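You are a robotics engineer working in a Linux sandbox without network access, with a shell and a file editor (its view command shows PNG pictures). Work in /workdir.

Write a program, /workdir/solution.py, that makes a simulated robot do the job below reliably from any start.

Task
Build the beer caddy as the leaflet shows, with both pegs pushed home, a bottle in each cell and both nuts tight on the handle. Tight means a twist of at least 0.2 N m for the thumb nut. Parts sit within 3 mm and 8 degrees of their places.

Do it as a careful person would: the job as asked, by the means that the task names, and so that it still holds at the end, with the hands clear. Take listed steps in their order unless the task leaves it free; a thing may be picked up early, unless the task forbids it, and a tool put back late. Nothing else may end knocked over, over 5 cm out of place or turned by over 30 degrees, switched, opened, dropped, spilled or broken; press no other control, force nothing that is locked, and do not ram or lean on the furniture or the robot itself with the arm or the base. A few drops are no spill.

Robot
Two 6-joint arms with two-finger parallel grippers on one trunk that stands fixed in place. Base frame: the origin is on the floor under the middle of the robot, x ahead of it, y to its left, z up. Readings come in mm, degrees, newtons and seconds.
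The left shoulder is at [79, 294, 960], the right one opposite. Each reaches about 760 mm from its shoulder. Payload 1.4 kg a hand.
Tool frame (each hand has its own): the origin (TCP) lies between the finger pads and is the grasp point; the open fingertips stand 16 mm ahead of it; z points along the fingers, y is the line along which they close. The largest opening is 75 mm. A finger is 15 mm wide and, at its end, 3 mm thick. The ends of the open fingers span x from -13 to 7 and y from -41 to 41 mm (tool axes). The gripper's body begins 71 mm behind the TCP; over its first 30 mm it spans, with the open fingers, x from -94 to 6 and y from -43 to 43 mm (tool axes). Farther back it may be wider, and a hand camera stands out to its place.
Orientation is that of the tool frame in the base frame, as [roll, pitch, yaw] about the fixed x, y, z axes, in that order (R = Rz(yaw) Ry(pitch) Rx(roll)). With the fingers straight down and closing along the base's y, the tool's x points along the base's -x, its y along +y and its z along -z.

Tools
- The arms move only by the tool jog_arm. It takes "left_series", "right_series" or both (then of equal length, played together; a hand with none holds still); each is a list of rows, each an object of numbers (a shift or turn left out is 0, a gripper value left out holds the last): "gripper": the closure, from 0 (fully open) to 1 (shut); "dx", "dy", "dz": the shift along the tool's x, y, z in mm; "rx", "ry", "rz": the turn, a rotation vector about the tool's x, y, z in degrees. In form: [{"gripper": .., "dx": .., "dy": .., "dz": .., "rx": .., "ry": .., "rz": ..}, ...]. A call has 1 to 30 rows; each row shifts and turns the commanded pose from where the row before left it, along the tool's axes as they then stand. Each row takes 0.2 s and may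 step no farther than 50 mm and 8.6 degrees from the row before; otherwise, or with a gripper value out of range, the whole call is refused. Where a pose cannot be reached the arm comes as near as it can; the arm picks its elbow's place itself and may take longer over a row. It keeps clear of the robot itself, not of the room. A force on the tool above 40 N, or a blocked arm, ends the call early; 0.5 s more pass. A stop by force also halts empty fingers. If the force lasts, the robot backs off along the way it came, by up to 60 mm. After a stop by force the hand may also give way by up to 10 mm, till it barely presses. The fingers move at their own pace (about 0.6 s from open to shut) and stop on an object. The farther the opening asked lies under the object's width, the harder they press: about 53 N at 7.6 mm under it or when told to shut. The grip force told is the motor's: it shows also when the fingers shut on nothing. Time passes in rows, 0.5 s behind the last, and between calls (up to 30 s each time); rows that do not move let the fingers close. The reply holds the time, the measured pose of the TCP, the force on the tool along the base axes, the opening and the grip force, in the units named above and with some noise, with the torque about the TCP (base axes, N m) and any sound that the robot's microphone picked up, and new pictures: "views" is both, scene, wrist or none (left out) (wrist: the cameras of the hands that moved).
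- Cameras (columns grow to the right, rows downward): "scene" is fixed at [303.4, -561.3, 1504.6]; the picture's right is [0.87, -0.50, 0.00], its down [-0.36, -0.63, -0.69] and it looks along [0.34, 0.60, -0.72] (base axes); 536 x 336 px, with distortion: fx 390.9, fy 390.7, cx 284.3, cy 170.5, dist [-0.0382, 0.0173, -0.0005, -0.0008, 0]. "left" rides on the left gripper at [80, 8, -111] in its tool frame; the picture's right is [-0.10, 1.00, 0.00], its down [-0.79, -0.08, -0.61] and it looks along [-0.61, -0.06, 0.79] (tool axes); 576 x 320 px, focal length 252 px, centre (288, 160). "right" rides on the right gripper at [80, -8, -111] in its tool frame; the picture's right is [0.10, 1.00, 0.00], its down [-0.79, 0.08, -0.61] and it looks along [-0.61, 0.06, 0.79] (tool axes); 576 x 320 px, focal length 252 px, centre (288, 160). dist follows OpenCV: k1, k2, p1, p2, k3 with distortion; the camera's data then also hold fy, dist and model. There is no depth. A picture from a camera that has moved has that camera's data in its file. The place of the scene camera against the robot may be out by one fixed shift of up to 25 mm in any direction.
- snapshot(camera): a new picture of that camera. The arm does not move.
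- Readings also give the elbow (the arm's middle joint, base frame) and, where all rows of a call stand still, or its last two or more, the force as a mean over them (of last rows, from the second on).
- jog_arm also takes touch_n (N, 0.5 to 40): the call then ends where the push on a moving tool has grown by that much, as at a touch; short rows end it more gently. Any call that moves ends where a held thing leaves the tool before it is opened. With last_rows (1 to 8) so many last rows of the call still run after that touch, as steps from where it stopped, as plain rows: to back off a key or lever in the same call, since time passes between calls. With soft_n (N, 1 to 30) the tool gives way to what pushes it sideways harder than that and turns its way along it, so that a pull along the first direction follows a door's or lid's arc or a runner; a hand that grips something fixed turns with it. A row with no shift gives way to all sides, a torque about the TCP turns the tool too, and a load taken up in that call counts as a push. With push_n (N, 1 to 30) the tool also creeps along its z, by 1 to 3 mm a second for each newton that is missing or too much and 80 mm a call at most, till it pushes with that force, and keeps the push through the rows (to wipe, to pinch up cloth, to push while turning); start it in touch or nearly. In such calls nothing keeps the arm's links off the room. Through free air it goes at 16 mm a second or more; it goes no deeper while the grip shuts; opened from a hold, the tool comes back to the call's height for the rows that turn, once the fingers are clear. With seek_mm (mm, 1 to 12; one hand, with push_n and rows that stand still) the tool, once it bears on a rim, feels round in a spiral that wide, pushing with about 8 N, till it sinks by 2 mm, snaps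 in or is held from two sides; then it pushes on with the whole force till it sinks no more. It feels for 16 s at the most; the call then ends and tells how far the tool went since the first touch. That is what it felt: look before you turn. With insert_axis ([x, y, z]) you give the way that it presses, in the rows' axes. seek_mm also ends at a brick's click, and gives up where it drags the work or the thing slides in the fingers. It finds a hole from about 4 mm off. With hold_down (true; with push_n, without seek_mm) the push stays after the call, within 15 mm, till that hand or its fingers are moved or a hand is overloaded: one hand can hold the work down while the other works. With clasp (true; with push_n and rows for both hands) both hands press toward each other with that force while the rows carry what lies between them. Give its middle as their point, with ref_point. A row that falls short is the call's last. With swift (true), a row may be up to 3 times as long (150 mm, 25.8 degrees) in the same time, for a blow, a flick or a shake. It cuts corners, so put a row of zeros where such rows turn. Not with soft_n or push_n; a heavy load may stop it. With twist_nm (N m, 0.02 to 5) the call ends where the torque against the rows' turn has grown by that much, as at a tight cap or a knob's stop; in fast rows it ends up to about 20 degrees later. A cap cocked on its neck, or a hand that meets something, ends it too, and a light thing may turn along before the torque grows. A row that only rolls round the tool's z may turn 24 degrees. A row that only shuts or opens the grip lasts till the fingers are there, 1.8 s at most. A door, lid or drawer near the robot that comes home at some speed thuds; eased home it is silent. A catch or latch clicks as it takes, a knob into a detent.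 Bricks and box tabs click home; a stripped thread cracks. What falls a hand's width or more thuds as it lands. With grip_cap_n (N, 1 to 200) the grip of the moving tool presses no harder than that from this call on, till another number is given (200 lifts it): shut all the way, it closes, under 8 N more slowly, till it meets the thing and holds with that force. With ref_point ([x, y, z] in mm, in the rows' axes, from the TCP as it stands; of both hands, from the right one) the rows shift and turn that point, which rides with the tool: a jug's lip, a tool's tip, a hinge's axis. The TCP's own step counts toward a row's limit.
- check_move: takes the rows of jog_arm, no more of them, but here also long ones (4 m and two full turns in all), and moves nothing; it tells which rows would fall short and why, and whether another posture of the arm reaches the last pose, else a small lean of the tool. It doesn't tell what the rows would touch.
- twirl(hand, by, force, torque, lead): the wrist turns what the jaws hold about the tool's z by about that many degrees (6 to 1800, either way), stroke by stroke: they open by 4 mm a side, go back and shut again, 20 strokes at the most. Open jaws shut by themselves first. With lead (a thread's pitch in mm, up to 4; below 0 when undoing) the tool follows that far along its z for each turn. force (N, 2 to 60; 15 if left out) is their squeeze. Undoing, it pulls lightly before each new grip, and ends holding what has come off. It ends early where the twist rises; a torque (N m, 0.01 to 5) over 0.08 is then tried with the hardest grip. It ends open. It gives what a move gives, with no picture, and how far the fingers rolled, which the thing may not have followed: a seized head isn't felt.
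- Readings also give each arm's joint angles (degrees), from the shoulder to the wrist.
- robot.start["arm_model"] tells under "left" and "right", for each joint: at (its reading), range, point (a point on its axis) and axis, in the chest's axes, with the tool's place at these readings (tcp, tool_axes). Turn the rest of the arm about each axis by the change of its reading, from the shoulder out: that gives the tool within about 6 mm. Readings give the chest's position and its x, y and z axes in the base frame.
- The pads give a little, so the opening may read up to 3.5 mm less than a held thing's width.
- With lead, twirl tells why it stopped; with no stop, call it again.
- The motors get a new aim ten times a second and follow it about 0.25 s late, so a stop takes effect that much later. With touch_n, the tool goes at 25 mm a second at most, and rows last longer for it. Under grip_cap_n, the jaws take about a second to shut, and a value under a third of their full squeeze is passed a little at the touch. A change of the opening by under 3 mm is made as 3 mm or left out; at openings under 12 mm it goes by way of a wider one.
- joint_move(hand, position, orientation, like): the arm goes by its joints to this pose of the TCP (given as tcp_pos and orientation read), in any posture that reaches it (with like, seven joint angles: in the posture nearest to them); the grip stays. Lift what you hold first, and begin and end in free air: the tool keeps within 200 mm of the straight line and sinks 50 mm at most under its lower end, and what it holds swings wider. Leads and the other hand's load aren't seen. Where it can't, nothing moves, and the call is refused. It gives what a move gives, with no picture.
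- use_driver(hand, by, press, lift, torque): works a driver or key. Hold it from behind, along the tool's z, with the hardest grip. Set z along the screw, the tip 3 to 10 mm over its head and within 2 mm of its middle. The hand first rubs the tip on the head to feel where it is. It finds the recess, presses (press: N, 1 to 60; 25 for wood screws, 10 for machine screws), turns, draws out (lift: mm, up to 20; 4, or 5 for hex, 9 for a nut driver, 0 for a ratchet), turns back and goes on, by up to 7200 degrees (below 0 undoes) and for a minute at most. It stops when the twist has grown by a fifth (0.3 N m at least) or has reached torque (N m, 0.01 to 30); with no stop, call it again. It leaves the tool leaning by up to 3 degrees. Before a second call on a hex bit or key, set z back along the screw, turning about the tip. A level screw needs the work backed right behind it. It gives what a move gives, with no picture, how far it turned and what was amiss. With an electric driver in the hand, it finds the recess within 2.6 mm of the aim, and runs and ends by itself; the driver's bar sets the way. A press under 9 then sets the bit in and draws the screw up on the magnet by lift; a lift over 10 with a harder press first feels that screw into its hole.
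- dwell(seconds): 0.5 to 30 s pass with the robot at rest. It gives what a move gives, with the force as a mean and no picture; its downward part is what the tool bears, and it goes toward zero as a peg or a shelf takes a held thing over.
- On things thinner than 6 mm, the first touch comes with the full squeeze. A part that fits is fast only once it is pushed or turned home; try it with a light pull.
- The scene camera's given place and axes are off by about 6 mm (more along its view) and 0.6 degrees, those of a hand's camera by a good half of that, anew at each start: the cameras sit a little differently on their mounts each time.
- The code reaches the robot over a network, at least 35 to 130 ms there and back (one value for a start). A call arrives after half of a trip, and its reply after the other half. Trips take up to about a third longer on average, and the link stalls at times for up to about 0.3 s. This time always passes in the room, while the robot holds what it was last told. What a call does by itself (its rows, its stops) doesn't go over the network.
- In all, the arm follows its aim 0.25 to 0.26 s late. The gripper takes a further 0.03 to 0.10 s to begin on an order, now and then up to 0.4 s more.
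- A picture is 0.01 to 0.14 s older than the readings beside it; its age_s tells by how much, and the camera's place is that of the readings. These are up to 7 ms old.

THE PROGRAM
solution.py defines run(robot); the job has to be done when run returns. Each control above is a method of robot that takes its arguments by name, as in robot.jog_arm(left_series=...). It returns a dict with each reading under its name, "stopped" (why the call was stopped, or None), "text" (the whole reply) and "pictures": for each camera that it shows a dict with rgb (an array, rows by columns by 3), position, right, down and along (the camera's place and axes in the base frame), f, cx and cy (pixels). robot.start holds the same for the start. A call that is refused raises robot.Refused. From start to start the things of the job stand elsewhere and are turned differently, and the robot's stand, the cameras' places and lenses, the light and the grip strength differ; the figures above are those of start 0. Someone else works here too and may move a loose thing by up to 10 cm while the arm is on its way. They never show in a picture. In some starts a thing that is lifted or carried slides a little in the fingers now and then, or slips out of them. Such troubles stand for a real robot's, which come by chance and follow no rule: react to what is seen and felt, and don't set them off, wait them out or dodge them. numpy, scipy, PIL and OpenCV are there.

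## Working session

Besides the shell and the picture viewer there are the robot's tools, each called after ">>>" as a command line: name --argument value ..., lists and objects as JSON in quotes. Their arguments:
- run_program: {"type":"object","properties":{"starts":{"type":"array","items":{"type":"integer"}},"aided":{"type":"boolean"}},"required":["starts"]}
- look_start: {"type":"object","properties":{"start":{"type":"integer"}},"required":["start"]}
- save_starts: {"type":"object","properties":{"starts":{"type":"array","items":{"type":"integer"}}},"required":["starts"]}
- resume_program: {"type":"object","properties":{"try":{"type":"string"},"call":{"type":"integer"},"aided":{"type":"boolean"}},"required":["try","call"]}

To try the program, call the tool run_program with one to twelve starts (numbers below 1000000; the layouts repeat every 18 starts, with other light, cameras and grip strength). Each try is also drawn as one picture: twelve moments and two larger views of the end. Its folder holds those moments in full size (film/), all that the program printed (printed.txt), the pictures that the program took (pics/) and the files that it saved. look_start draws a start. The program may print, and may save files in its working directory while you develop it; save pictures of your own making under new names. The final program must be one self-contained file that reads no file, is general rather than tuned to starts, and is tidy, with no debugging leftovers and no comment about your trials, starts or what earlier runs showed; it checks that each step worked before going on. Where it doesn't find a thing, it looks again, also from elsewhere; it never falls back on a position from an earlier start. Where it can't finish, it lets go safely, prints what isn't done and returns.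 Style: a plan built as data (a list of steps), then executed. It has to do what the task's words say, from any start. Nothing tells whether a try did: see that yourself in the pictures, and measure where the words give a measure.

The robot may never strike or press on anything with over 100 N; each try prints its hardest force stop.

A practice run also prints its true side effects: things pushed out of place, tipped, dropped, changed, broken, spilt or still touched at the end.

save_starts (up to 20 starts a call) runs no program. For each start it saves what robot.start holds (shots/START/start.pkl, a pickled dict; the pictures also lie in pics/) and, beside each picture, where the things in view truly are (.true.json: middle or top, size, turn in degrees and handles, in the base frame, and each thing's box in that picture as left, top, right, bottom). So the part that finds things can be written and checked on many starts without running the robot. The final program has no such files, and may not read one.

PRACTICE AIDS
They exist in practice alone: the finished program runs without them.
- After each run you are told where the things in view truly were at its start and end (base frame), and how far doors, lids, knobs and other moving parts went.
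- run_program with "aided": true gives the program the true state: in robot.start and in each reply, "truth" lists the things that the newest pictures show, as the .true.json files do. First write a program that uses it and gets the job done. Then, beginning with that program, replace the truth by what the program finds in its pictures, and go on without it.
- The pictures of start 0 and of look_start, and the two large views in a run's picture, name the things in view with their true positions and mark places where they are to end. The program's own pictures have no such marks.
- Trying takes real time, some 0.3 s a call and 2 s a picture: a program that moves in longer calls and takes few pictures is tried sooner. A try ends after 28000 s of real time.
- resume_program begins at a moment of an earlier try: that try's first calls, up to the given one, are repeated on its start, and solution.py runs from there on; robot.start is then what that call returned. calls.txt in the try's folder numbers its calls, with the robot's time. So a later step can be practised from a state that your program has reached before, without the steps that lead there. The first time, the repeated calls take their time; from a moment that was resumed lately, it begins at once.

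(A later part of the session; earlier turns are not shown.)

```bash
cd /workdir && wc -l src/*.py dev/*.py mock.py && cat dev/log.py dev/e2.py res.sh build.py
```

```text
   198 src/p1_geometry.py
   207 src/p2_shapes.py
   211 src/p3_sight.py
   237 src/p4_world.py
   256 src/p5_finding.py
   292 src/p6_planning.py
   172 src/p7_motion.py
   326 src/p8_handling.py
   304 src/p9_bench.py
   297 src/pa_fitting.py
   115 src/pb_finishing.py
    34 src/pc_plan.py
     3 dev/cfg.py
     7 dev/e1.py
    12 dev/e2.py
     7 dev/e3.py
     7 dev/e4.py
    18 dev/e5.py
    19 dev/e6.py
    61 dev/e7.py
    35 dev/fine.py
   112 dev/log.py
    39 dev/x1.py
    18 dev/x2.py
    15 dev/x3.py
    48 mock.py
  3050 total
import pickle,time,sys,os,traceback
np.set_printoptions(precision=2,suppress=True,linewidth=200)
LOGF=open('log.txt','w')
def log(*a): print(*a,file=LOGF,flush=True)
class Proxy:
    def __init__(s,r,n=0): s.r=r; s.n=n; s.start=r.start; s.Refused=r.Refused; s.t=r.start.get('time',0); s.last={}
    def __getattr__(s,k):
        f=getattr(s.r,k)
        def g(**kw):
            out=f(**kw); s.n+=1; s.t=out.get('time',s.t); s.last=out
            if out.get('stopped'): log('   STOP',s.n,out['stopped'].split(';')[0],*[(h[0],out[h+'_gripper_width'],out[h+'_finger_force'],out[h+'_tcp_pos'],out[h+'_ft_force'],out[h+'_ft_torque']) for h in HANDS if h in out['stopped']])
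            for l in out['text'].split('\n'):
                if l.strip() and l.split(':')[0] not in out and k!='snapshot': log('   TEXT',s.n,l[:300])
            for key in out:
                if not re.match(r'(left|right)_|chest|time|text|taken|stopped|pictures|(left|right) joints allow',key): log('   NOTE',s.n,key,out[key])
            return out
        return g
def _draw(w,hand,view,s=1.5):
    things,bodies=w.bodies(hand)
    E=Edges(view,w.pose(w.camera[hand]),bodies,list(range(len(things))))
    im=cv2.resize(view.rgb[:,:,::-1].copy(),None,fx=s,fy=s,interpolation=cv2.INTER_CUBIC)
    if len(E.pixel):
        E.measure(3); ch=np.arange(len(E.pixel)); wt=E.nearest(ch,ch*0.,0.9)[1]
        for p,x in zip(E.pixel,wt):
            cv2.circle(im,tuple(np.round(((p+0.5)*s-0.5)*8).astype(int)),7,(0,0,255) if x<0.3 else (0,255,0),-1,cv2.LINE_AA,3)
    return np.ascontiguousarray(im[::-1,::-1])
CALLS=[]
def _dump(o,f):
    import pickle
    class P(pickle.Pickler):
        def persistent_id(s,x):
            if isinstance(x,Shape): return ('S',[k for k,v in SHAPES.items() if v is x][0])
            if isinstance(x,Proxy): return ('R',)
            if isinstance(x,type) and globals().get(x.__name__) is x and x.__module__==Thing.__module__: return ('C',x.__name__)
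    with open(f,'wb') as h: P(h).dump(o)
def _load(f,robot=None):
    class U(pickle.Unpickler):
        def persistent_load(s,p): return SHAPES[p[1]] if p[0]=='S' else robot if p[0]=='R' else globals()[p[1]]
    return U(open(f,'rb')).load()
def save(b,name=''):
    r=b.arms.robot; b.arms.reply={k:v for k,v in b.arms.reply.items() if k!='pictures'}
    _dump((b,r.n),f's{r.n:04d}.pkl'); log(f'== state {r.n} t={r.t} {name}')
def _wrap(cls,name,show):
    f=getattr(cls,name)
    def g(s,*a,**k):
        r=(s.arms if hasattr(s,'arms') else s).robot; log(f'[{r.n} {r.t:.0f}s] {name}',show(*a,**k)); return f(s,*a,**k)
    setattr(cls,name,g)
_look=Bench.look
def look(s,hand,watched=(),view=None):
    view=view or s.arms.picture(hand); r=s.arms.robot; t=time.process_time()
    _dump((s.world,hand,view.rgb,view.f,list(watched)),f'w{r.n:04d}.pkl') if not os.path.exists(f'w{r.n:04d}.pkl') and not (len(watched) and watched[0].kind=='nut' and watched[0].seat) else 0
    sc=_look(s,hand,watched,view)
    log(f'   look {r.n} {hand} {time.process_time()-t:.1f}s',' '.join(f'{t.kind[:6]}:{a:.2f}/{o:.0f}' for t,(a,o) in sc.items() if o>4 and (a<0.6 or t in watched or t.parent in s.world.tool.values())),'| missing',*[m.members[-1][0] for m in missing(s.world)])
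    cv2.imwrite(f'o{r.n:04d}.jpg',_draw(s.world,hand,view),[1,88]); return sc
Bench.look=look
_send=Arms.send
def send(s,aims,opening=None,**o):
    before=dict(s.world.joints); out=_send(s,aims,opening,**o)
    CALLS.append(dict(n=s.robot.n,aims=aims,before=before,after=dict(s.world.joints),opening=opening,held={h:getattr(s.world.held(h),'kind',None) for h in HANDS},reply={k:v for k,v in s.reply.items() if k not in('pictures','text')}))
    return out
Arms.send=send
_follow=Arms.follow
def follow(s,hand,way,opening=None,free=True):
    _follow(s,hand,way,opening,free); CALLS[-1].update(way=list(way),free=free,hand=hand)
    d,t=difference(tool_at(hand,way[-1]),tool_at(hand,s.world.joints[hand]))
    if norm(d)>3.5 or norm(t)>1: log(f'      move {s.robot.n} {hand} rows {len(way)} err',d.round(1),t.round(1),'F',s.force(hand),'w',s.world.opening[hand])
Arms.follow=follow
_wrap(Bench,'grasp',lambda m:(m.hand,m.thing.kind,m.take.pose[:3,3].round(),round(m.cost,1)))
_wrap(Bench,'set_down',lambda m:(m.give.pose[:3,3].round(),round(yaw_of(m.give.pose))))
_wrap(Bench,'slide',lambda m:(m.give.pose[-1][:3,3].round(),round(yaw_of(m.give.pose[-1]))))
_wrap(Bench,'rest',lambda h:h)
def finish(b):
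    pickle.dump(CALLS,open('calls.pkl','wb')); save(b,'end')
    for t in b.world.things:
        P=b.world.pose(t); log(t.kind,P[:3,3].round(1),round(yaw_of(P),1),round(tilt_of(P),1))
_wrap(Fitter,'fit',lambda h,t,s:(h,s.kind))
_wrap(Fitter,'leave',lambda h,t,w:(h,t.kind))
def rel(s,thing,way):
    P=s.on_floor(thing); togo=way.togo(P); Q=way.pose(togo); d=apply(P,way.lead)-apply(Q,way.lead); t=difference(Q,P)[1]
    sd=np.sqrt(np.diag(s.world.doubt(thing,s.floor,apply(s.world.pose(thing),way.lead))))
    return f'togo {togo:.1f} off {d.round(1)} turn {t.round(1)} sd {sd.round(2)}'
_press=Fitter.press
def press(s,hand,thing,way,steps):
    out=_press(s,hand,thing,way,steps)
    log(f'      press {s.arms.robot.n} rows {len(steps)} goal {steps[-1][0]:.1f} f {norm(steps[-1][3]):.1f} ->',rel(s,thing,way).split(' sd')[0],'F',s.arms.force(hand))
    if os.environ.get('PEEK',PEEK): s.look(other(hand),[thing]); log('        seen',rel(s,thing,way))
    return out
PEEK=False
Fitter.press=press
_lead=Fitter.lead_in
def lead_in(s,hand,thing,way):
    log('   lead_in',way.signs,rel(s,thing,way)); return _lead(s,hand,thing,way)
Fitter.lead_in=lead_in
_watch=Fitter.watch
def watch(s,hand,thing,way,*a,**k):
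    log('   before watch',rel(s,thing,way)); e=_watch(s,hand,thing,way,*a,**k); log('   after watch',rel(s,thing,way)); return e
Fitter.watch=watch
_carry=Builder.carry_out
def carry_out(s,step,seats):
    i=[k for k,x in enumerate(PLAN) if x is step][0]
    def action(b,seats):
        try: step.action(b,seats)
        except Exception as e:
            log('TROUBLE',i,repr(e),'>'.join(f.name for f in traceback.extract_tb(e.__traceback__)[1:] if f.name!='g')); save(b,'trouble %d'%i); raise
    ok=_carry(s,step._replace(action=action,title='%d'%i),seats); save(s,'step %d %s'%(i,ok)); return ok
Builder.carry_out=carry_out
_recover=Builder.recover
def recover(s,kind=None):
    log('recover',kind)
    try: _recover(s,kind)
    except Exception as e: log('TROUBLE in recover',repr(e),'>'.join(f.name for f in traceback.extract_tb(e.__traceback__)[1:] if f.name!='g')); raise
Builder.recover=recover
def run(robot):
    t=time.time()
    if STATE:
        b,n=_load(STATE,None); b.arms.robot=Proxy(robot,n); b.world.read(robot.start); b.arms.reply=robot.start
    else: b=Builder(Proxy(robot))
    try:
        for i in TODO:
            if isinstance(i,str): exec(i); continue
            if not b.carry_out(PLAN[i],seats_from(i)): print('GAVE UP at',i); break
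        if i==len(PLAN)-1 or not STATE: b.clear_hands()
    except Exception as e: log(traceback.format_exc()); print('CRASH',repr(e))
    finish(b); print('real %.0f cpu %.0f'%(time.time()-t,time.process_time()))
#!/bin/bash
# res.sh state.pkl|- "[todo]" [peek] [driver]
S="\"/workdir/$1\""; [ "$1" = - ] && S=None
printf 'STATE=%s\nTODO=%s\nPEEK=%s\n' "$S" "$2" "${3:-False}" > dev/cfg.py; python build.py log cfg ${4:-e2}
import glob,sys
src=''.join(open(f).read() for f in sorted(glob.glob('/workdir/src/p*.py')))
open('/workdir/core.py','w').write(src)
if len(sys.argv)>1:
    if sys.argv[1]=='final': open('/workdir/solution.py','w').write(src)
    else: open('/workdir/solution.py','w').write(src+'\n\n'+''.join(open('/workdir/dev/'+a+'.py').read()+'\n' for a in sys.argv[1:]))
```

```bash
cd /workdir && cat src/pa_fitting.py src/pb_finishing.py src/pc_plan.py
```

```text
# ---------------------------------------------------------------- leading parts into their seats

# How a part is led in. It goes corner first: lead is that corner. profile has rows of (mm still to go,
# dip of the x side, dip of the y side, yaw), from where it is let go back to where it sets out;
# gates are where it may catch on a rim; force (N) is the last push that it gets.
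Course = namedtuple("Course", "lead profile gates force", defaults=[0.5])
COURSES = {
    "end board": Course((6, 40, 0), [(0, 0, 0, 0), (8, 0, 0, 0), (17, 6, 3, 0), (40, 6, 3, 0)], (20,)),
    "peg": Course((26, 0, 0), [(0, 0, 0, 0), (58, 0, 0, 0)], (38, 18), 2.0),
    "slat": Course((64.5, 4, 0), [(0, 0, 0, 0), (70, 0, 0, 0), (79, 1.5, 7, 0), (104, 1.5, 7, 0)], (84,)),
    "notched divider": Course((59.5, 3, 0), [(0, 0, 0, 0), (1, 0, 0, 0), (6, 1.2, 7, 0), (14, 1.2, 7, 0),
                                             (66, 1.2, 0, 0), (76, 1.2, 0, 16), (100, 1.2, 0, 16)], (80, 8)),
    "forked divider": Course((0, 3, 32), [(23, 0, 5.5, 0), (69, 0, 5.5, 0), (80, 0, 5.5, 28), (100, 0, 5.5, 46)], (64, 32)),
    "bottle": Course((27, 0, 0), [(0, 0, 0, 0), (54, 0, 0, 0), (62, 3, 0, 0), (92, 3, 0, 0)], (72, 64)),
    "handle": Course((66, 0, 0), [(0, 0, 0, 0), (14, 0, 0, 0), (23, 2.5, 0, 0), (52, 2.5, 0, 0)], (32, 26)),
    "nut": Course((0, 0, 0), [(9, 0, 0, 0), (36, 0, 0, 0)], (16,)),
}
MATTERS = {"peg": [1, 1, 2.5, 1, 1, 0.5], "nut": [1, 1, 1, 0.3, 0.3, 0], "bottle": [0.6, 0.6, 0.6, 0.6, 0.6, 0]}
LEEWAY = {"peg": 2.2, "nut": 15, "bottle": 2.8}  # mm by which these may be off their places once they are let go
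# How these may shift and turn in their seats, along the floor's axes.
PLAY = {"peg": [0.3, 0.3, 0.3, 8, 0.7, 0.5], "notched divider": [0.3, 0.3, 0.3, 0.3, 3, 0.3], "bottle": spread(1, tilt=0.3)}
WOBBLE = np.array([0.15, 0.15, 0.03, 0.15, 0.5, 0.1])  # of a board in its mortise, along its own axes


class Way:
    """The poses, in the floor's frame, through which a part goes to its seat."""

    def __init__(self, seat, pose, signs=(1, 1, 1)):
        self.seat, self.home, self.signs, self.course = seat, pose, np.array(signs), COURSES[seat.kind]
        self.lead = np.array(self.course.lead) * [*signs[:2], 1]
        self.levels, *self.angles = np.array(self.course.profile, float).T
        self.start, self.end = self.levels[-1], self.levels[0]
        self.strays = np.zeros((2, 3))  # how far the rim at each gate stands off its place

    def pose(self, togo, shift=np.zeros(3), swing=0.0):
        dip_x, dip_y, yaw = self.signs * [np.interp(togo, self.levels, column) for column in self.angles]
        dipped = frame(self.lead, rot("z", swing) @ rot("y", dip_x) @ rot("x", -dip_y)) @ frame(-self.lead)
        stray = self.strays[sum(togo < gate - 4.5 for gate in self.course.gates[:-1])]
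        return shifted(self.home @ flat(0, 0, 0, yaw) @ dipped, shift + stray - togo * self.seat.way)

    def togo(self, pose):
        return float((apply(self.home, self.lead) - apply(pose, self.lead)) @ self.seat.way)


class Fitter(Bench):
    """Brings parts to the caddy and fits them."""

    def on_floor(self, thing):
        return inv(self.world.pose(self.floor)) @ self.world.pose(thing)

    def tool_to(self, thing, pose):
        """The tool's pose that has a held thing at a pose in the floor's frame."""
        return self.world.pose(self.floor) @ pose @ inv(thing.pose)

    def occupant(self, seat):
        """The part that has been put on a seat, if any."""
        return next((thing for thing in members(self.world, self.floor)[1:]
                     if thing.kind == seat.kind and norm(thing.pose[:2, 3] - seat.pose[:2, 3]) < 30), None)

    def touched(self, mm=0.7):
        """Allows that a touch has shifted the caddy and rocked its boards."""
        for floor in self.world.all("floor"):
            unsettle(self.world, floor, mm)
        for board in self.world.all("end board"):
            if board.seat:
                self.world.loosen(board, WOBBLE * min(mm / 0.7, 1), self.world.pose(board))

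    def aim_at_studs(self, way):
        """Leads a way to the tips of the studs as they stand, since the boards may lean."""
        tips = [apply(board.pose, (0, 0, 237)) for board in self.world.all("end board")]
        tips.sort(key=lambda tip: norm(tip - apply(way.home, way.lead)))
        way.strays = np.array([(x - np.copysign(66, x), y, 0) for x, y, _ in tips])

    def best_way(self, hand, thing, seat):
        """Of the like ways in which a held thing may go in, the one that leaves the arm most room."""
        world, room = self.world, gripper_room(self.world, hand, seat.kind)
        home = on_caddy(room, world.pose(self.floor), seat, inv(thing.pose), 1.0).pose
        if home is None:
            raise NoWay(f"the {hand} hand can't bring the {seat.kind} to its place as it holds it")

        def cost(way):
            joints = [world.joints_to(hand, self.tool_to(thing, way.pose(togo))) for togo in way.levels]
            return sum(4 / max(joint_room(q) + 2, 0.1) + 6 / max(room.clearance(q) + 2, 0.1) for q in joints)

        return min((Way(seat, home, signs) for signs in itertools.product((1, -1), repeat=3)), key=cost)

    def doubt_of(self, thing, point):
        """How far off (mm) a thing may stand from where it is thought to be on the caddy; also what counts in that."""
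        weights = np.array([1, 1, 0.6, 0.3, 0.3, 0.8]) * MATTERS.get(thing.kind, 1)
        return np.sqrt(np.diag(self.world.doubt(thing, self.floor, point)) @ weights ** 2 / 3), weights

    def watch(self, hand, thing, way):
        """Looks until it is known closely how a held thing stands to the caddy; gives the hand that sees it best."""
        world, eye = self.world, hand
        tools = [self.tool_to(thing, way.pose(togo)) for togo in (way.seat.entry, way.end)]
        others = [world.joints[hand]] + [world.joints_to(hand, tool) for tool in tools + [backed(tools[-1])]]
        self.look(hand, [thing])
        for _ in range(4):
            point = apply(world.pose(thing), way.lead)
            doubt, weights = self.doubt_of(thing, point)
            if doubt < 0.3:
                break
            eye = other(hand)
            views = Outlook(world, eye, others=others).on_pair(thing, members(world, self.floor), point, weights)
            self.view_from(eye, views, [thing])
        return eye

    def lead_to(self, hand, thing, way, togo, free=True):
        """Moves a held thing along its way, without force."""
        levels = np.linspace(way.togo(self.on_floor(thing)), togo, 5)[1:]
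        self.arms.line(hand, *(self.tool_to(thing, way.pose(level)) for level in levels), mm=6, free=free)

    def press(self, hand, thing, way, steps):
        """Leads a held thing through steps of (mm to go, shift, swing, force); gives how far it has yet to go."""
        world, turn = self.world, self.world.pose(self.floor)[:3, :3]
        point = thing.pose[:3, 3]
        joints = [world.joints_to(hand, self.tool_to(thing, way.pose(*step[:3]))) for step in steps]
        self.arms.send({hand: self.arms.steer(hand, joints, [(point, turn @ step[3]) for step in steps])[0]})
        return way.togo(self.on_floor(thing))

    def review(self, hand, thing, eye):
        """Looks at a held thing after it has touched the caddy; gives it in the floor's frame."""
        self.touched()
        self.world.loosen(thing, SLID, self.arms.tool(hand))
        self.look(eye, [thing])
        return self.on_floor(thing)

    def lead_in(self, hand, thing, way, eye):
        """Advances a held thing, feeling round wherever it catches; tells whether it got to its place."""
        seat, still = way.seat, np.zeros(3)
        across = np.linalg.svd(seat.way[None])[2][1:]
        togo, stride, effort = way.togo(self.on_floor(thing)), 4.0, 0
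        while effort < 6 and togo > way.end + 2:
            goal = max([togo - stride, way.end - 1.5] + [gate - 4 for gate in way.course.gates if gate < togo - 1])
            if effort == 0:
                levels = np.linspace(togo, goal, int((togo - goal) / 3) + 3)[1:]
                steps = [(level, still, 0, 0.5 * seat.way) for level in levels]
            else:
                goal, force = togo - 2, (1 + 0.3 * effort) * seat.way
                steps = [(goal, 0.6 * effort * side, 0.4 * effort * np.sin(0.3 * turn), force + 0.25 * effort * side)
                         for turn in range(1, 21) for side in [ring(1, 8)[turn % 8] @ across]]
                steps += [(goal, still, 0, force)]
            before, togo = togo, self.press(hand, thing, way, steps + steps[-1:])
            if effort and (thing.kind == "peg" or effort % 3 == 0):  # a peg that catches shoves the caddy along
                togo = way.togo(self.review(hand, thing, eye))
            went = before - togo > max(0.5 * (before - goal), 2 if effort else 0)
            stride, effort = min(2 * stride, 20) if went and togo < goal + 2.5 else 4.0, 0 if went else effort + 1
        if togo < way.end + 3:  # it may have dropped in while it was still dipped
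            self.press(hand, thing, way, [(way.end - 0.5, still, 0, way.course.force * seat.way)] * 3)
        return togo < way.end + 3

    def line_up(self, hand, thing, way, eye):
        """Brings a held thing to just before its seat, by eye."""
        for gap in (8, 3):
            self.lead_to(hand, thing, way, way.seat.entry + gap)
            self.look(eye, [thing])
            if thing.kind in ("handle", "nut"):
                self.aim_at_studs(way)
        self.arms.settle(hand, self.tool_to(thing, way.pose(way.seat.entry + 2)), 0.8)

    def fit(self, hand, thing, seat):
        """Carries a held thing to its seat and leads it in; gives the way that it went."""
        way = self.best_way(hand, thing, seat)
        if not is_started(seat, self.on_floor(thing)):
            tools = [self.tool_to(thing, way.pose(togo)) for togo in (way.start, seat.entry, way.end)]
            self.reach(hand, tools + [backed(tools[-1])])
        thing.berth = self.floor, way.home, seat
        for _ in range(3):
            self.world.loosen(thing, SLID, self.arms.tool(hand))
            eye = self.watch(hand, thing, way)
            if not is_started(seat, self.on_floor(thing)):
                self.line_up(hand, thing, way, eye)
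            done = self.lead_in(hand, thing, way, eye)
            if way.togo(self.review(hand, thing, eye)) < way.end + 4 and done:
                return way
            if not done:
                self.back_out(hand)
        raise Changed(f"the {thing.kind} does not go into its place")

    def back_out(self, hand):
        """Draws a held thing out of its seat, if it is in it; a peg goes by short steps, lest the caddy follow."""
        thing = self.world.held(hand)
        seat = thing and thing.berth[2]
        for _ in range(8):
            if not seat or not is_started(seat._replace(entry=seat.entry + 14), self.on_floor(thing)):
                return
            way = self.best_way(hand, thing, seat)
            togo = way.togo(self.on_floor(thing)) + 12 if thing.kind == "peg" else way.start
            self.lead_to(hand, thing, way, togo, free=False)
            self.review(hand, thing, hand)

    def leave(self, hand, thing, way):
        """Opens the fingers on a thing that is at its seat."""
        self.world.put(thing, self.floor, way.pose(way.end) if thing.kind == "nut" else way.home, spread(0.3))
        thing.seat = way.seat
        self.release(hand, thing.kind)

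    def centre(self, hand, bottle, way):
        """Lifts a bottle that stands between the open fingers over to the middle of its cell, if it is off it.

        Only while a bottle stands free does its cap tell where its foot is."""
        world, arms = self.world, self.arms
        for _ in range(3):
            world.loosen(bottle, 1.5 * ON_BENCH)
            for eye in HANDS:
                self.look(eye, [bottle])
            log('   centre',bottle.pose[:3,3]-way.home[:3,3])
            if norm((bottle.pose - way.home)[:2, 3]) < 1.9:
                return
            world.attach(bottle, world.tool[hand])
            bottle.seat = None
            arms.grip(hand, 0)
            arms.settle(hand, self.tool_to(bottle, way.pose(3)), 0.5, 4)
            self.lead_to(hand, bottle, way, -1, free=False)
            self.leave(hand, bottle, way)

    def sits(self, thing, seat, within=None):
        """Looks until it has seen where a part on the caddy lies; tells whether that is so near to its seat.

        Each further round of looks starts afresh, from better viewpoints and with more doubt."""
        within, middle = within or LEEWAY.get(thing.kind, 2.5), thing.shape.corners.mean(0) * UP
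        play, found = PLAY.get(thing.kind, spread(0.3, z=0.3, tilt=0.7, yaw=0.3)), []
        for doubt in (0, within / 2, within / 2 + 8):
            self.world.put(thing, self.floor, short_of(seat, doubt) if doubt else thing.pose,
                           play + (doubt or 0.5 + within / 5) * np.abs([*seat.way, 0, 0, 0]))
            scores = [(0, 1e-6)]
            for eye in HANDS:
                scores.append(self.look(self.face(thing, eye) if doubt else eye, [thing]).get(thing, (0, 0)))
            agreements, outline = np.array(scores).T
            agreement = np.average(agreements, weights=outline)
            log('   sits',thing.kind,np.array(scores[1:]).ravel(),apply(thing.pose, middle) - apply(seat.pose, middle),difference(seat.pose,thing.pose)[1])
            if outline.sum() > 8 and agreement > 0.48:
                rolled = thing.kind == "peg" and tilt_of(thing.pose) > 7
                if norm(apply(thing.pose, middle) - apply(seat.pose, middle)) < within and not rolled:
                    return True
                found.append((agreement, thing.pose))
        if found:
            thing.pose = max(found, key=lambda entry: entry[0])[1]
            if is_started(seat, thing.pose):  # the fingers will square it as they shut
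                thing.pose = frame(thing.pose[:3, 3], seat.pose[:3, :3])
            return False
        if outline.sum() > 15 and agreement < 0.25:
            self.lose(thing)
        raise Changed(f"the {thing.kind} is not seen at its place")

    def free_hands(self, kept=None):
        """Sets down what the hands hold, except a part of the kind to be kept."""
        for thing in filter(None, map(self.world.held, HANDS)):
            if thing.kind != kept:
                self.park(thing)

    def fetch(self, seats):
        """Takes a part for the first of the seats, or the one that sits badly in it; gives the hand that has it.

        Loose things are put out of its way, and the caddy is moved if need be."""
        world, seat = self.world, seats[0]
        for _ in range(12):
            self.find(seat.kind)
            site, misfits = world.pose(self.floor), list(filter(None, [self.occupant(seat)]))
            things = misfits or stock(world, seat.kind)
            if not things:
                raise Trouble(f"the {seat.kind} is lost")
            moves = moves_to(world, seat, site, things, ignore=misfits)
            if moves and not moves[0].take.blockers + moves[0].give.blockers:
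                self.take(moves[0])
                return moves[0].hand
            uses = moves_to(world, seat, site, [None], ignore=things)
            if moves:
                tools = moves[0].take.tools + moves[0].give.tools
                blockers = moves[0].take.blockers + moves[0].give.blockers
                self.park(blockers[0], arm_space(world, moves[0].hand, seat.kind, tools))
            elif uses and is_loose(things[0]):
                things.sort(key=lambda thing: norm(world.pose(thing)[:2, 3] - arm_base(uses[0].hand)[:2]))
                self.park(max(things, key=lambda thing: within_grasp(world, thing)), uses=uses)
            elif not self.move_caddy(seats):
                break
        raise NoWay(f"no way was found to bring the {seat.kind} to its place")

    def add(self, seats):
        """Fits a part to the first of the seats, unless one sits there as it should."""
        world, seat = self.world, seats[0]
        if self.occupant(seat) and self.sits(self.occupant(seat), seat):
            return
        if seat.through and not any(map(world.held, HANDS)):
            self.add([seat.through, *seats])
        self.free_hands(None if self.occupant(seat) else seat.kind)
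        hand = next((hand for hand in HANDS if world.held(hand)), None) or self.fetch(seats)
        thing = world.held(hand)
        way = self.fit(hand, thing, seat)
        self.leave(hand, thing, way)
        if thing.kind == "bottle":
            self.centre(hand, thing, way)
        self.arms.withdraw(hand)
        if not self.sits(thing, seat):
            raise Changed(f"the {thing.kind} sits badly")


# ---------------------------------------------------------------- the pegs, the nuts, and coping with mishaps

TIGHT = 0.2  # N m; a nut counts as tight once the twists read on it exceed this by as much again in all


class Builder(Fitter):
    """Adds the steps that are more than fitting one part."""

    def turn_round(self, seats):
        """Turns the caddy end for end, so that the right hand gets at the other peg's hole."""
        if self.occupant(PEG_SEAT):
            self.rename_ends()
        self.move_caddy(seats[:5], seats[5:])

    def lock(self, seats):
        """Fits the near peg and makes sure of the far one; if that has crept out, the caddy is turned round for it."""
        self.add(seats)
        far = self.occupant(FAR_PEG_SEAT)
        if not (far and self.sits(far, FAR_PEG_SEAT)):
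            self.turn_round(seats)
            raise Changed("the other peg is no longer home")

    def turn_nut(self, hand, nut, tools):
        """Leads the shut hand through the poses of a stroke, a few at a time; yields the twist (N m) each time.

        It shows both in the torque reading and in how far the soft wrist trails. The pads soon roll
        off a tight nut, so a stroke begins with single poses and ends once they have."""
        world, arms = self.world, self.arms
        down = apply(inv(tools[0]), world.pose(nut)[:3, 3]), -1.5 * UP
        for part in np.split(tools, [1, 2, 3, *range(4, len(tools) - 1, 3)])[1:]:
            if not holds("nut", world.opening[hand]):
                return
            joints = [world.joints_to(hand, tool) for tool in [*part, part[-1]]]
            try:
                arms.send({hand: arms.steer(hand, joints, [down] * len(joints))[0]})
            except Stopped:
                return
            trailing = STIFFNESS[5] * (difference(part[-1], arms.tool(hand))[1][2] - 0.6)
            log('      twist %.2f %.2f'%(trailing,arms.reply[hand + "_ft_torque"][2]),arms.force(hand),difference(part[-1], arms.tool(hand))[0],world.opening[hand])
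            yield (trailing + arms.reply[hand + "_ft_torque"][2]) / 2

    def tighten(self, seats):
        """Turns a nut down its stud, stroke by stroke, until it is tight on the handle."""
        world, arms, nut = self.world, self.arms, self.occupant(seats[0])
        stroke, opening = stroke_round(world, nut), HANDLING["nut"].width + HANDLING["nut"].play
        if stroke is None:
            self.move_caddy(seats)
            raise Changed("no hand could turn the nut")
        hand, grip, turns = stroke
        hole = world.all("handle")[0].pose @ inv(HANDLE_SEAT.pose)
        hole = min((apply(hole, seat.pose[:3, 3]) for seat in NUT_SEATS), key=lambda place: norm(place - nut.pose[:3, 3]))
        world.put(nut, self.floor, flat(*hole[:2], nut.pose[2, 3]), spread(0.3, z=1.0, tilt=0.5))
        log('stroke',hand,tilt_of(grip),turns)

        def tools(step=7.2):
            return [flat(*world.pose(nut)[:3, 3], turn) @ grip for turn in np.arange(turns[0], turns[-1] - 1, -step)]

        self.reach(hand, [backed(tools()[0], 25)] + tools(30), opening)
        surplus = 0.0
        for count in range(60):
            for mm in (15, 0)[count > 0:]:
                world.loosen(nut, [0, 0, 0.5, 0, 0, 0])
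                self.look(hand, [nut])
                arms.settle(hand, backed(tools()[0], mm), 1.5, 2)
            log('   nut',self.on_floor(nut)[:3,3],difference(tools(10)[0], arms.tool(hand))[0])
            arms.grip(hand, 0)
            for twist in self.turn_nut(hand, nut, tools()):
                surplus += max(twist - TIGHT, 0)
                if surplus > TIGHT:
                    break
            arms.grip(hand, opening)
            self.touched(0.3)
            if surplus > TIGHT:
                arms.withdraw(hand)
                if self.sits(nut, seats[0], 3.0):
                    return
                raise Changed("the nut has seized above the handle")
            reached = np.argmin([norm(difference(tool, arms.tool(hand))[1]) for tool in tools(8)])
            arms.follow(hand, [world.joints_to(hand, tool) for tool in tools(8)[reached::-1]], free=False)
        raise Trouble("the nut does not get tight")

    def recover(self, kind=None):
        """After a mishap: draws the hands back, looks afresh and sets down what is not of the kind needed next."""
        for hand in HANDS:
            self.check_grip(hand)
            self.back_out(hand)
        self.touched(2.0)
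        for hand in HANDS:
            self.arms.withdraw(hand)
            self.look(hand)
            if any(floor.misses for floor in self.world.all("floor")):
                self.rest(hand)
        self.free_hands(kind)

    def carry_out(self, step, seats):
        """Does a step, trying again after each mishap and accepting less room; tells whether it is done."""
        for attempt in range(8):
            self.world.margin = max(4.0 - attempt, 1.0)
            try:
                if attempt:
                    self.recover(seats[0].kind if attempt % 3 else None)
                step.action(self, seats)
                return True
            except (Trouble, self.arms.robot.Refused) as trouble:
                print(f"{step.title}: {trouble}")
        return False

    def clear_hands(self):
        """Sets down what is still held and takes both hands away from the work."""
        for hand in HANDS:
            for action in (self.recover, functools.partial(self.rest, hand)):
                with contextlib.suppress(Trouble, self.arms.robot.Refused):
                    action()


# ---------------------------------------------------------------- the plan

# A step: its title, what does it, and the seats that it serves; the action also gets the seats of the later steps.
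Step = namedtuple("Step", "title action seats")
PLAN = [
    Step("slide the floor within reach of both arms", lambda builder, seats: builder.move_caddy(seats[:3], seats[3:]), []),
    *(Step("stand an end board in the floor", Builder.add, [seat]) for seat in BOARD_SEATS),
    Step("push the first peg home", Builder.add, [PEG_SEAT]),
    Step("turn the caddy round", Builder.turn_round, []),
    Step("push the second peg home", Builder.lock, [PEG_SEAT]),
    *(Step("slide a slat into the grooves", Builder.add, [seat]) for seat in SLAT_SEATS),
    Step("stand the notched divider in its slot", Builder.add, [NOTCHED_SEAT]),
    Step("cross it with the forked divider", Builder.add, [FORKED_SEAT]),
    *(Step("put a bottle into a cell", Builder.add, [seat]) for seat in BOTTLE_SEATS),
    Step("lay the handle over the studs", Builder.add, [HANDLE_SEAT]),
    *(Step("set a nut on its stud", Builder.add, [seat]) for seat in NUT_SEATS),
    *(Step("screw a nut tight", Builder.tighten, [seat]) for seat in NUT_SEATS),
    Step("make sure that the first nut is still tight", Builder.tighten, NUT_SEATS[:1]),
]


def seats_from(number):
    return [seat for step in PLAN[number:] for seat in step.seats]


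def run(robot):
    builder = Builder(robot)
    for number, step in enumerate(PLAN):
        if not builder.carry_out(step, seats_from(number)):
            print("Not done: " + "; ".join(step.title for step in PLAN[number:]))
            break
    builder.clear_hands()
```

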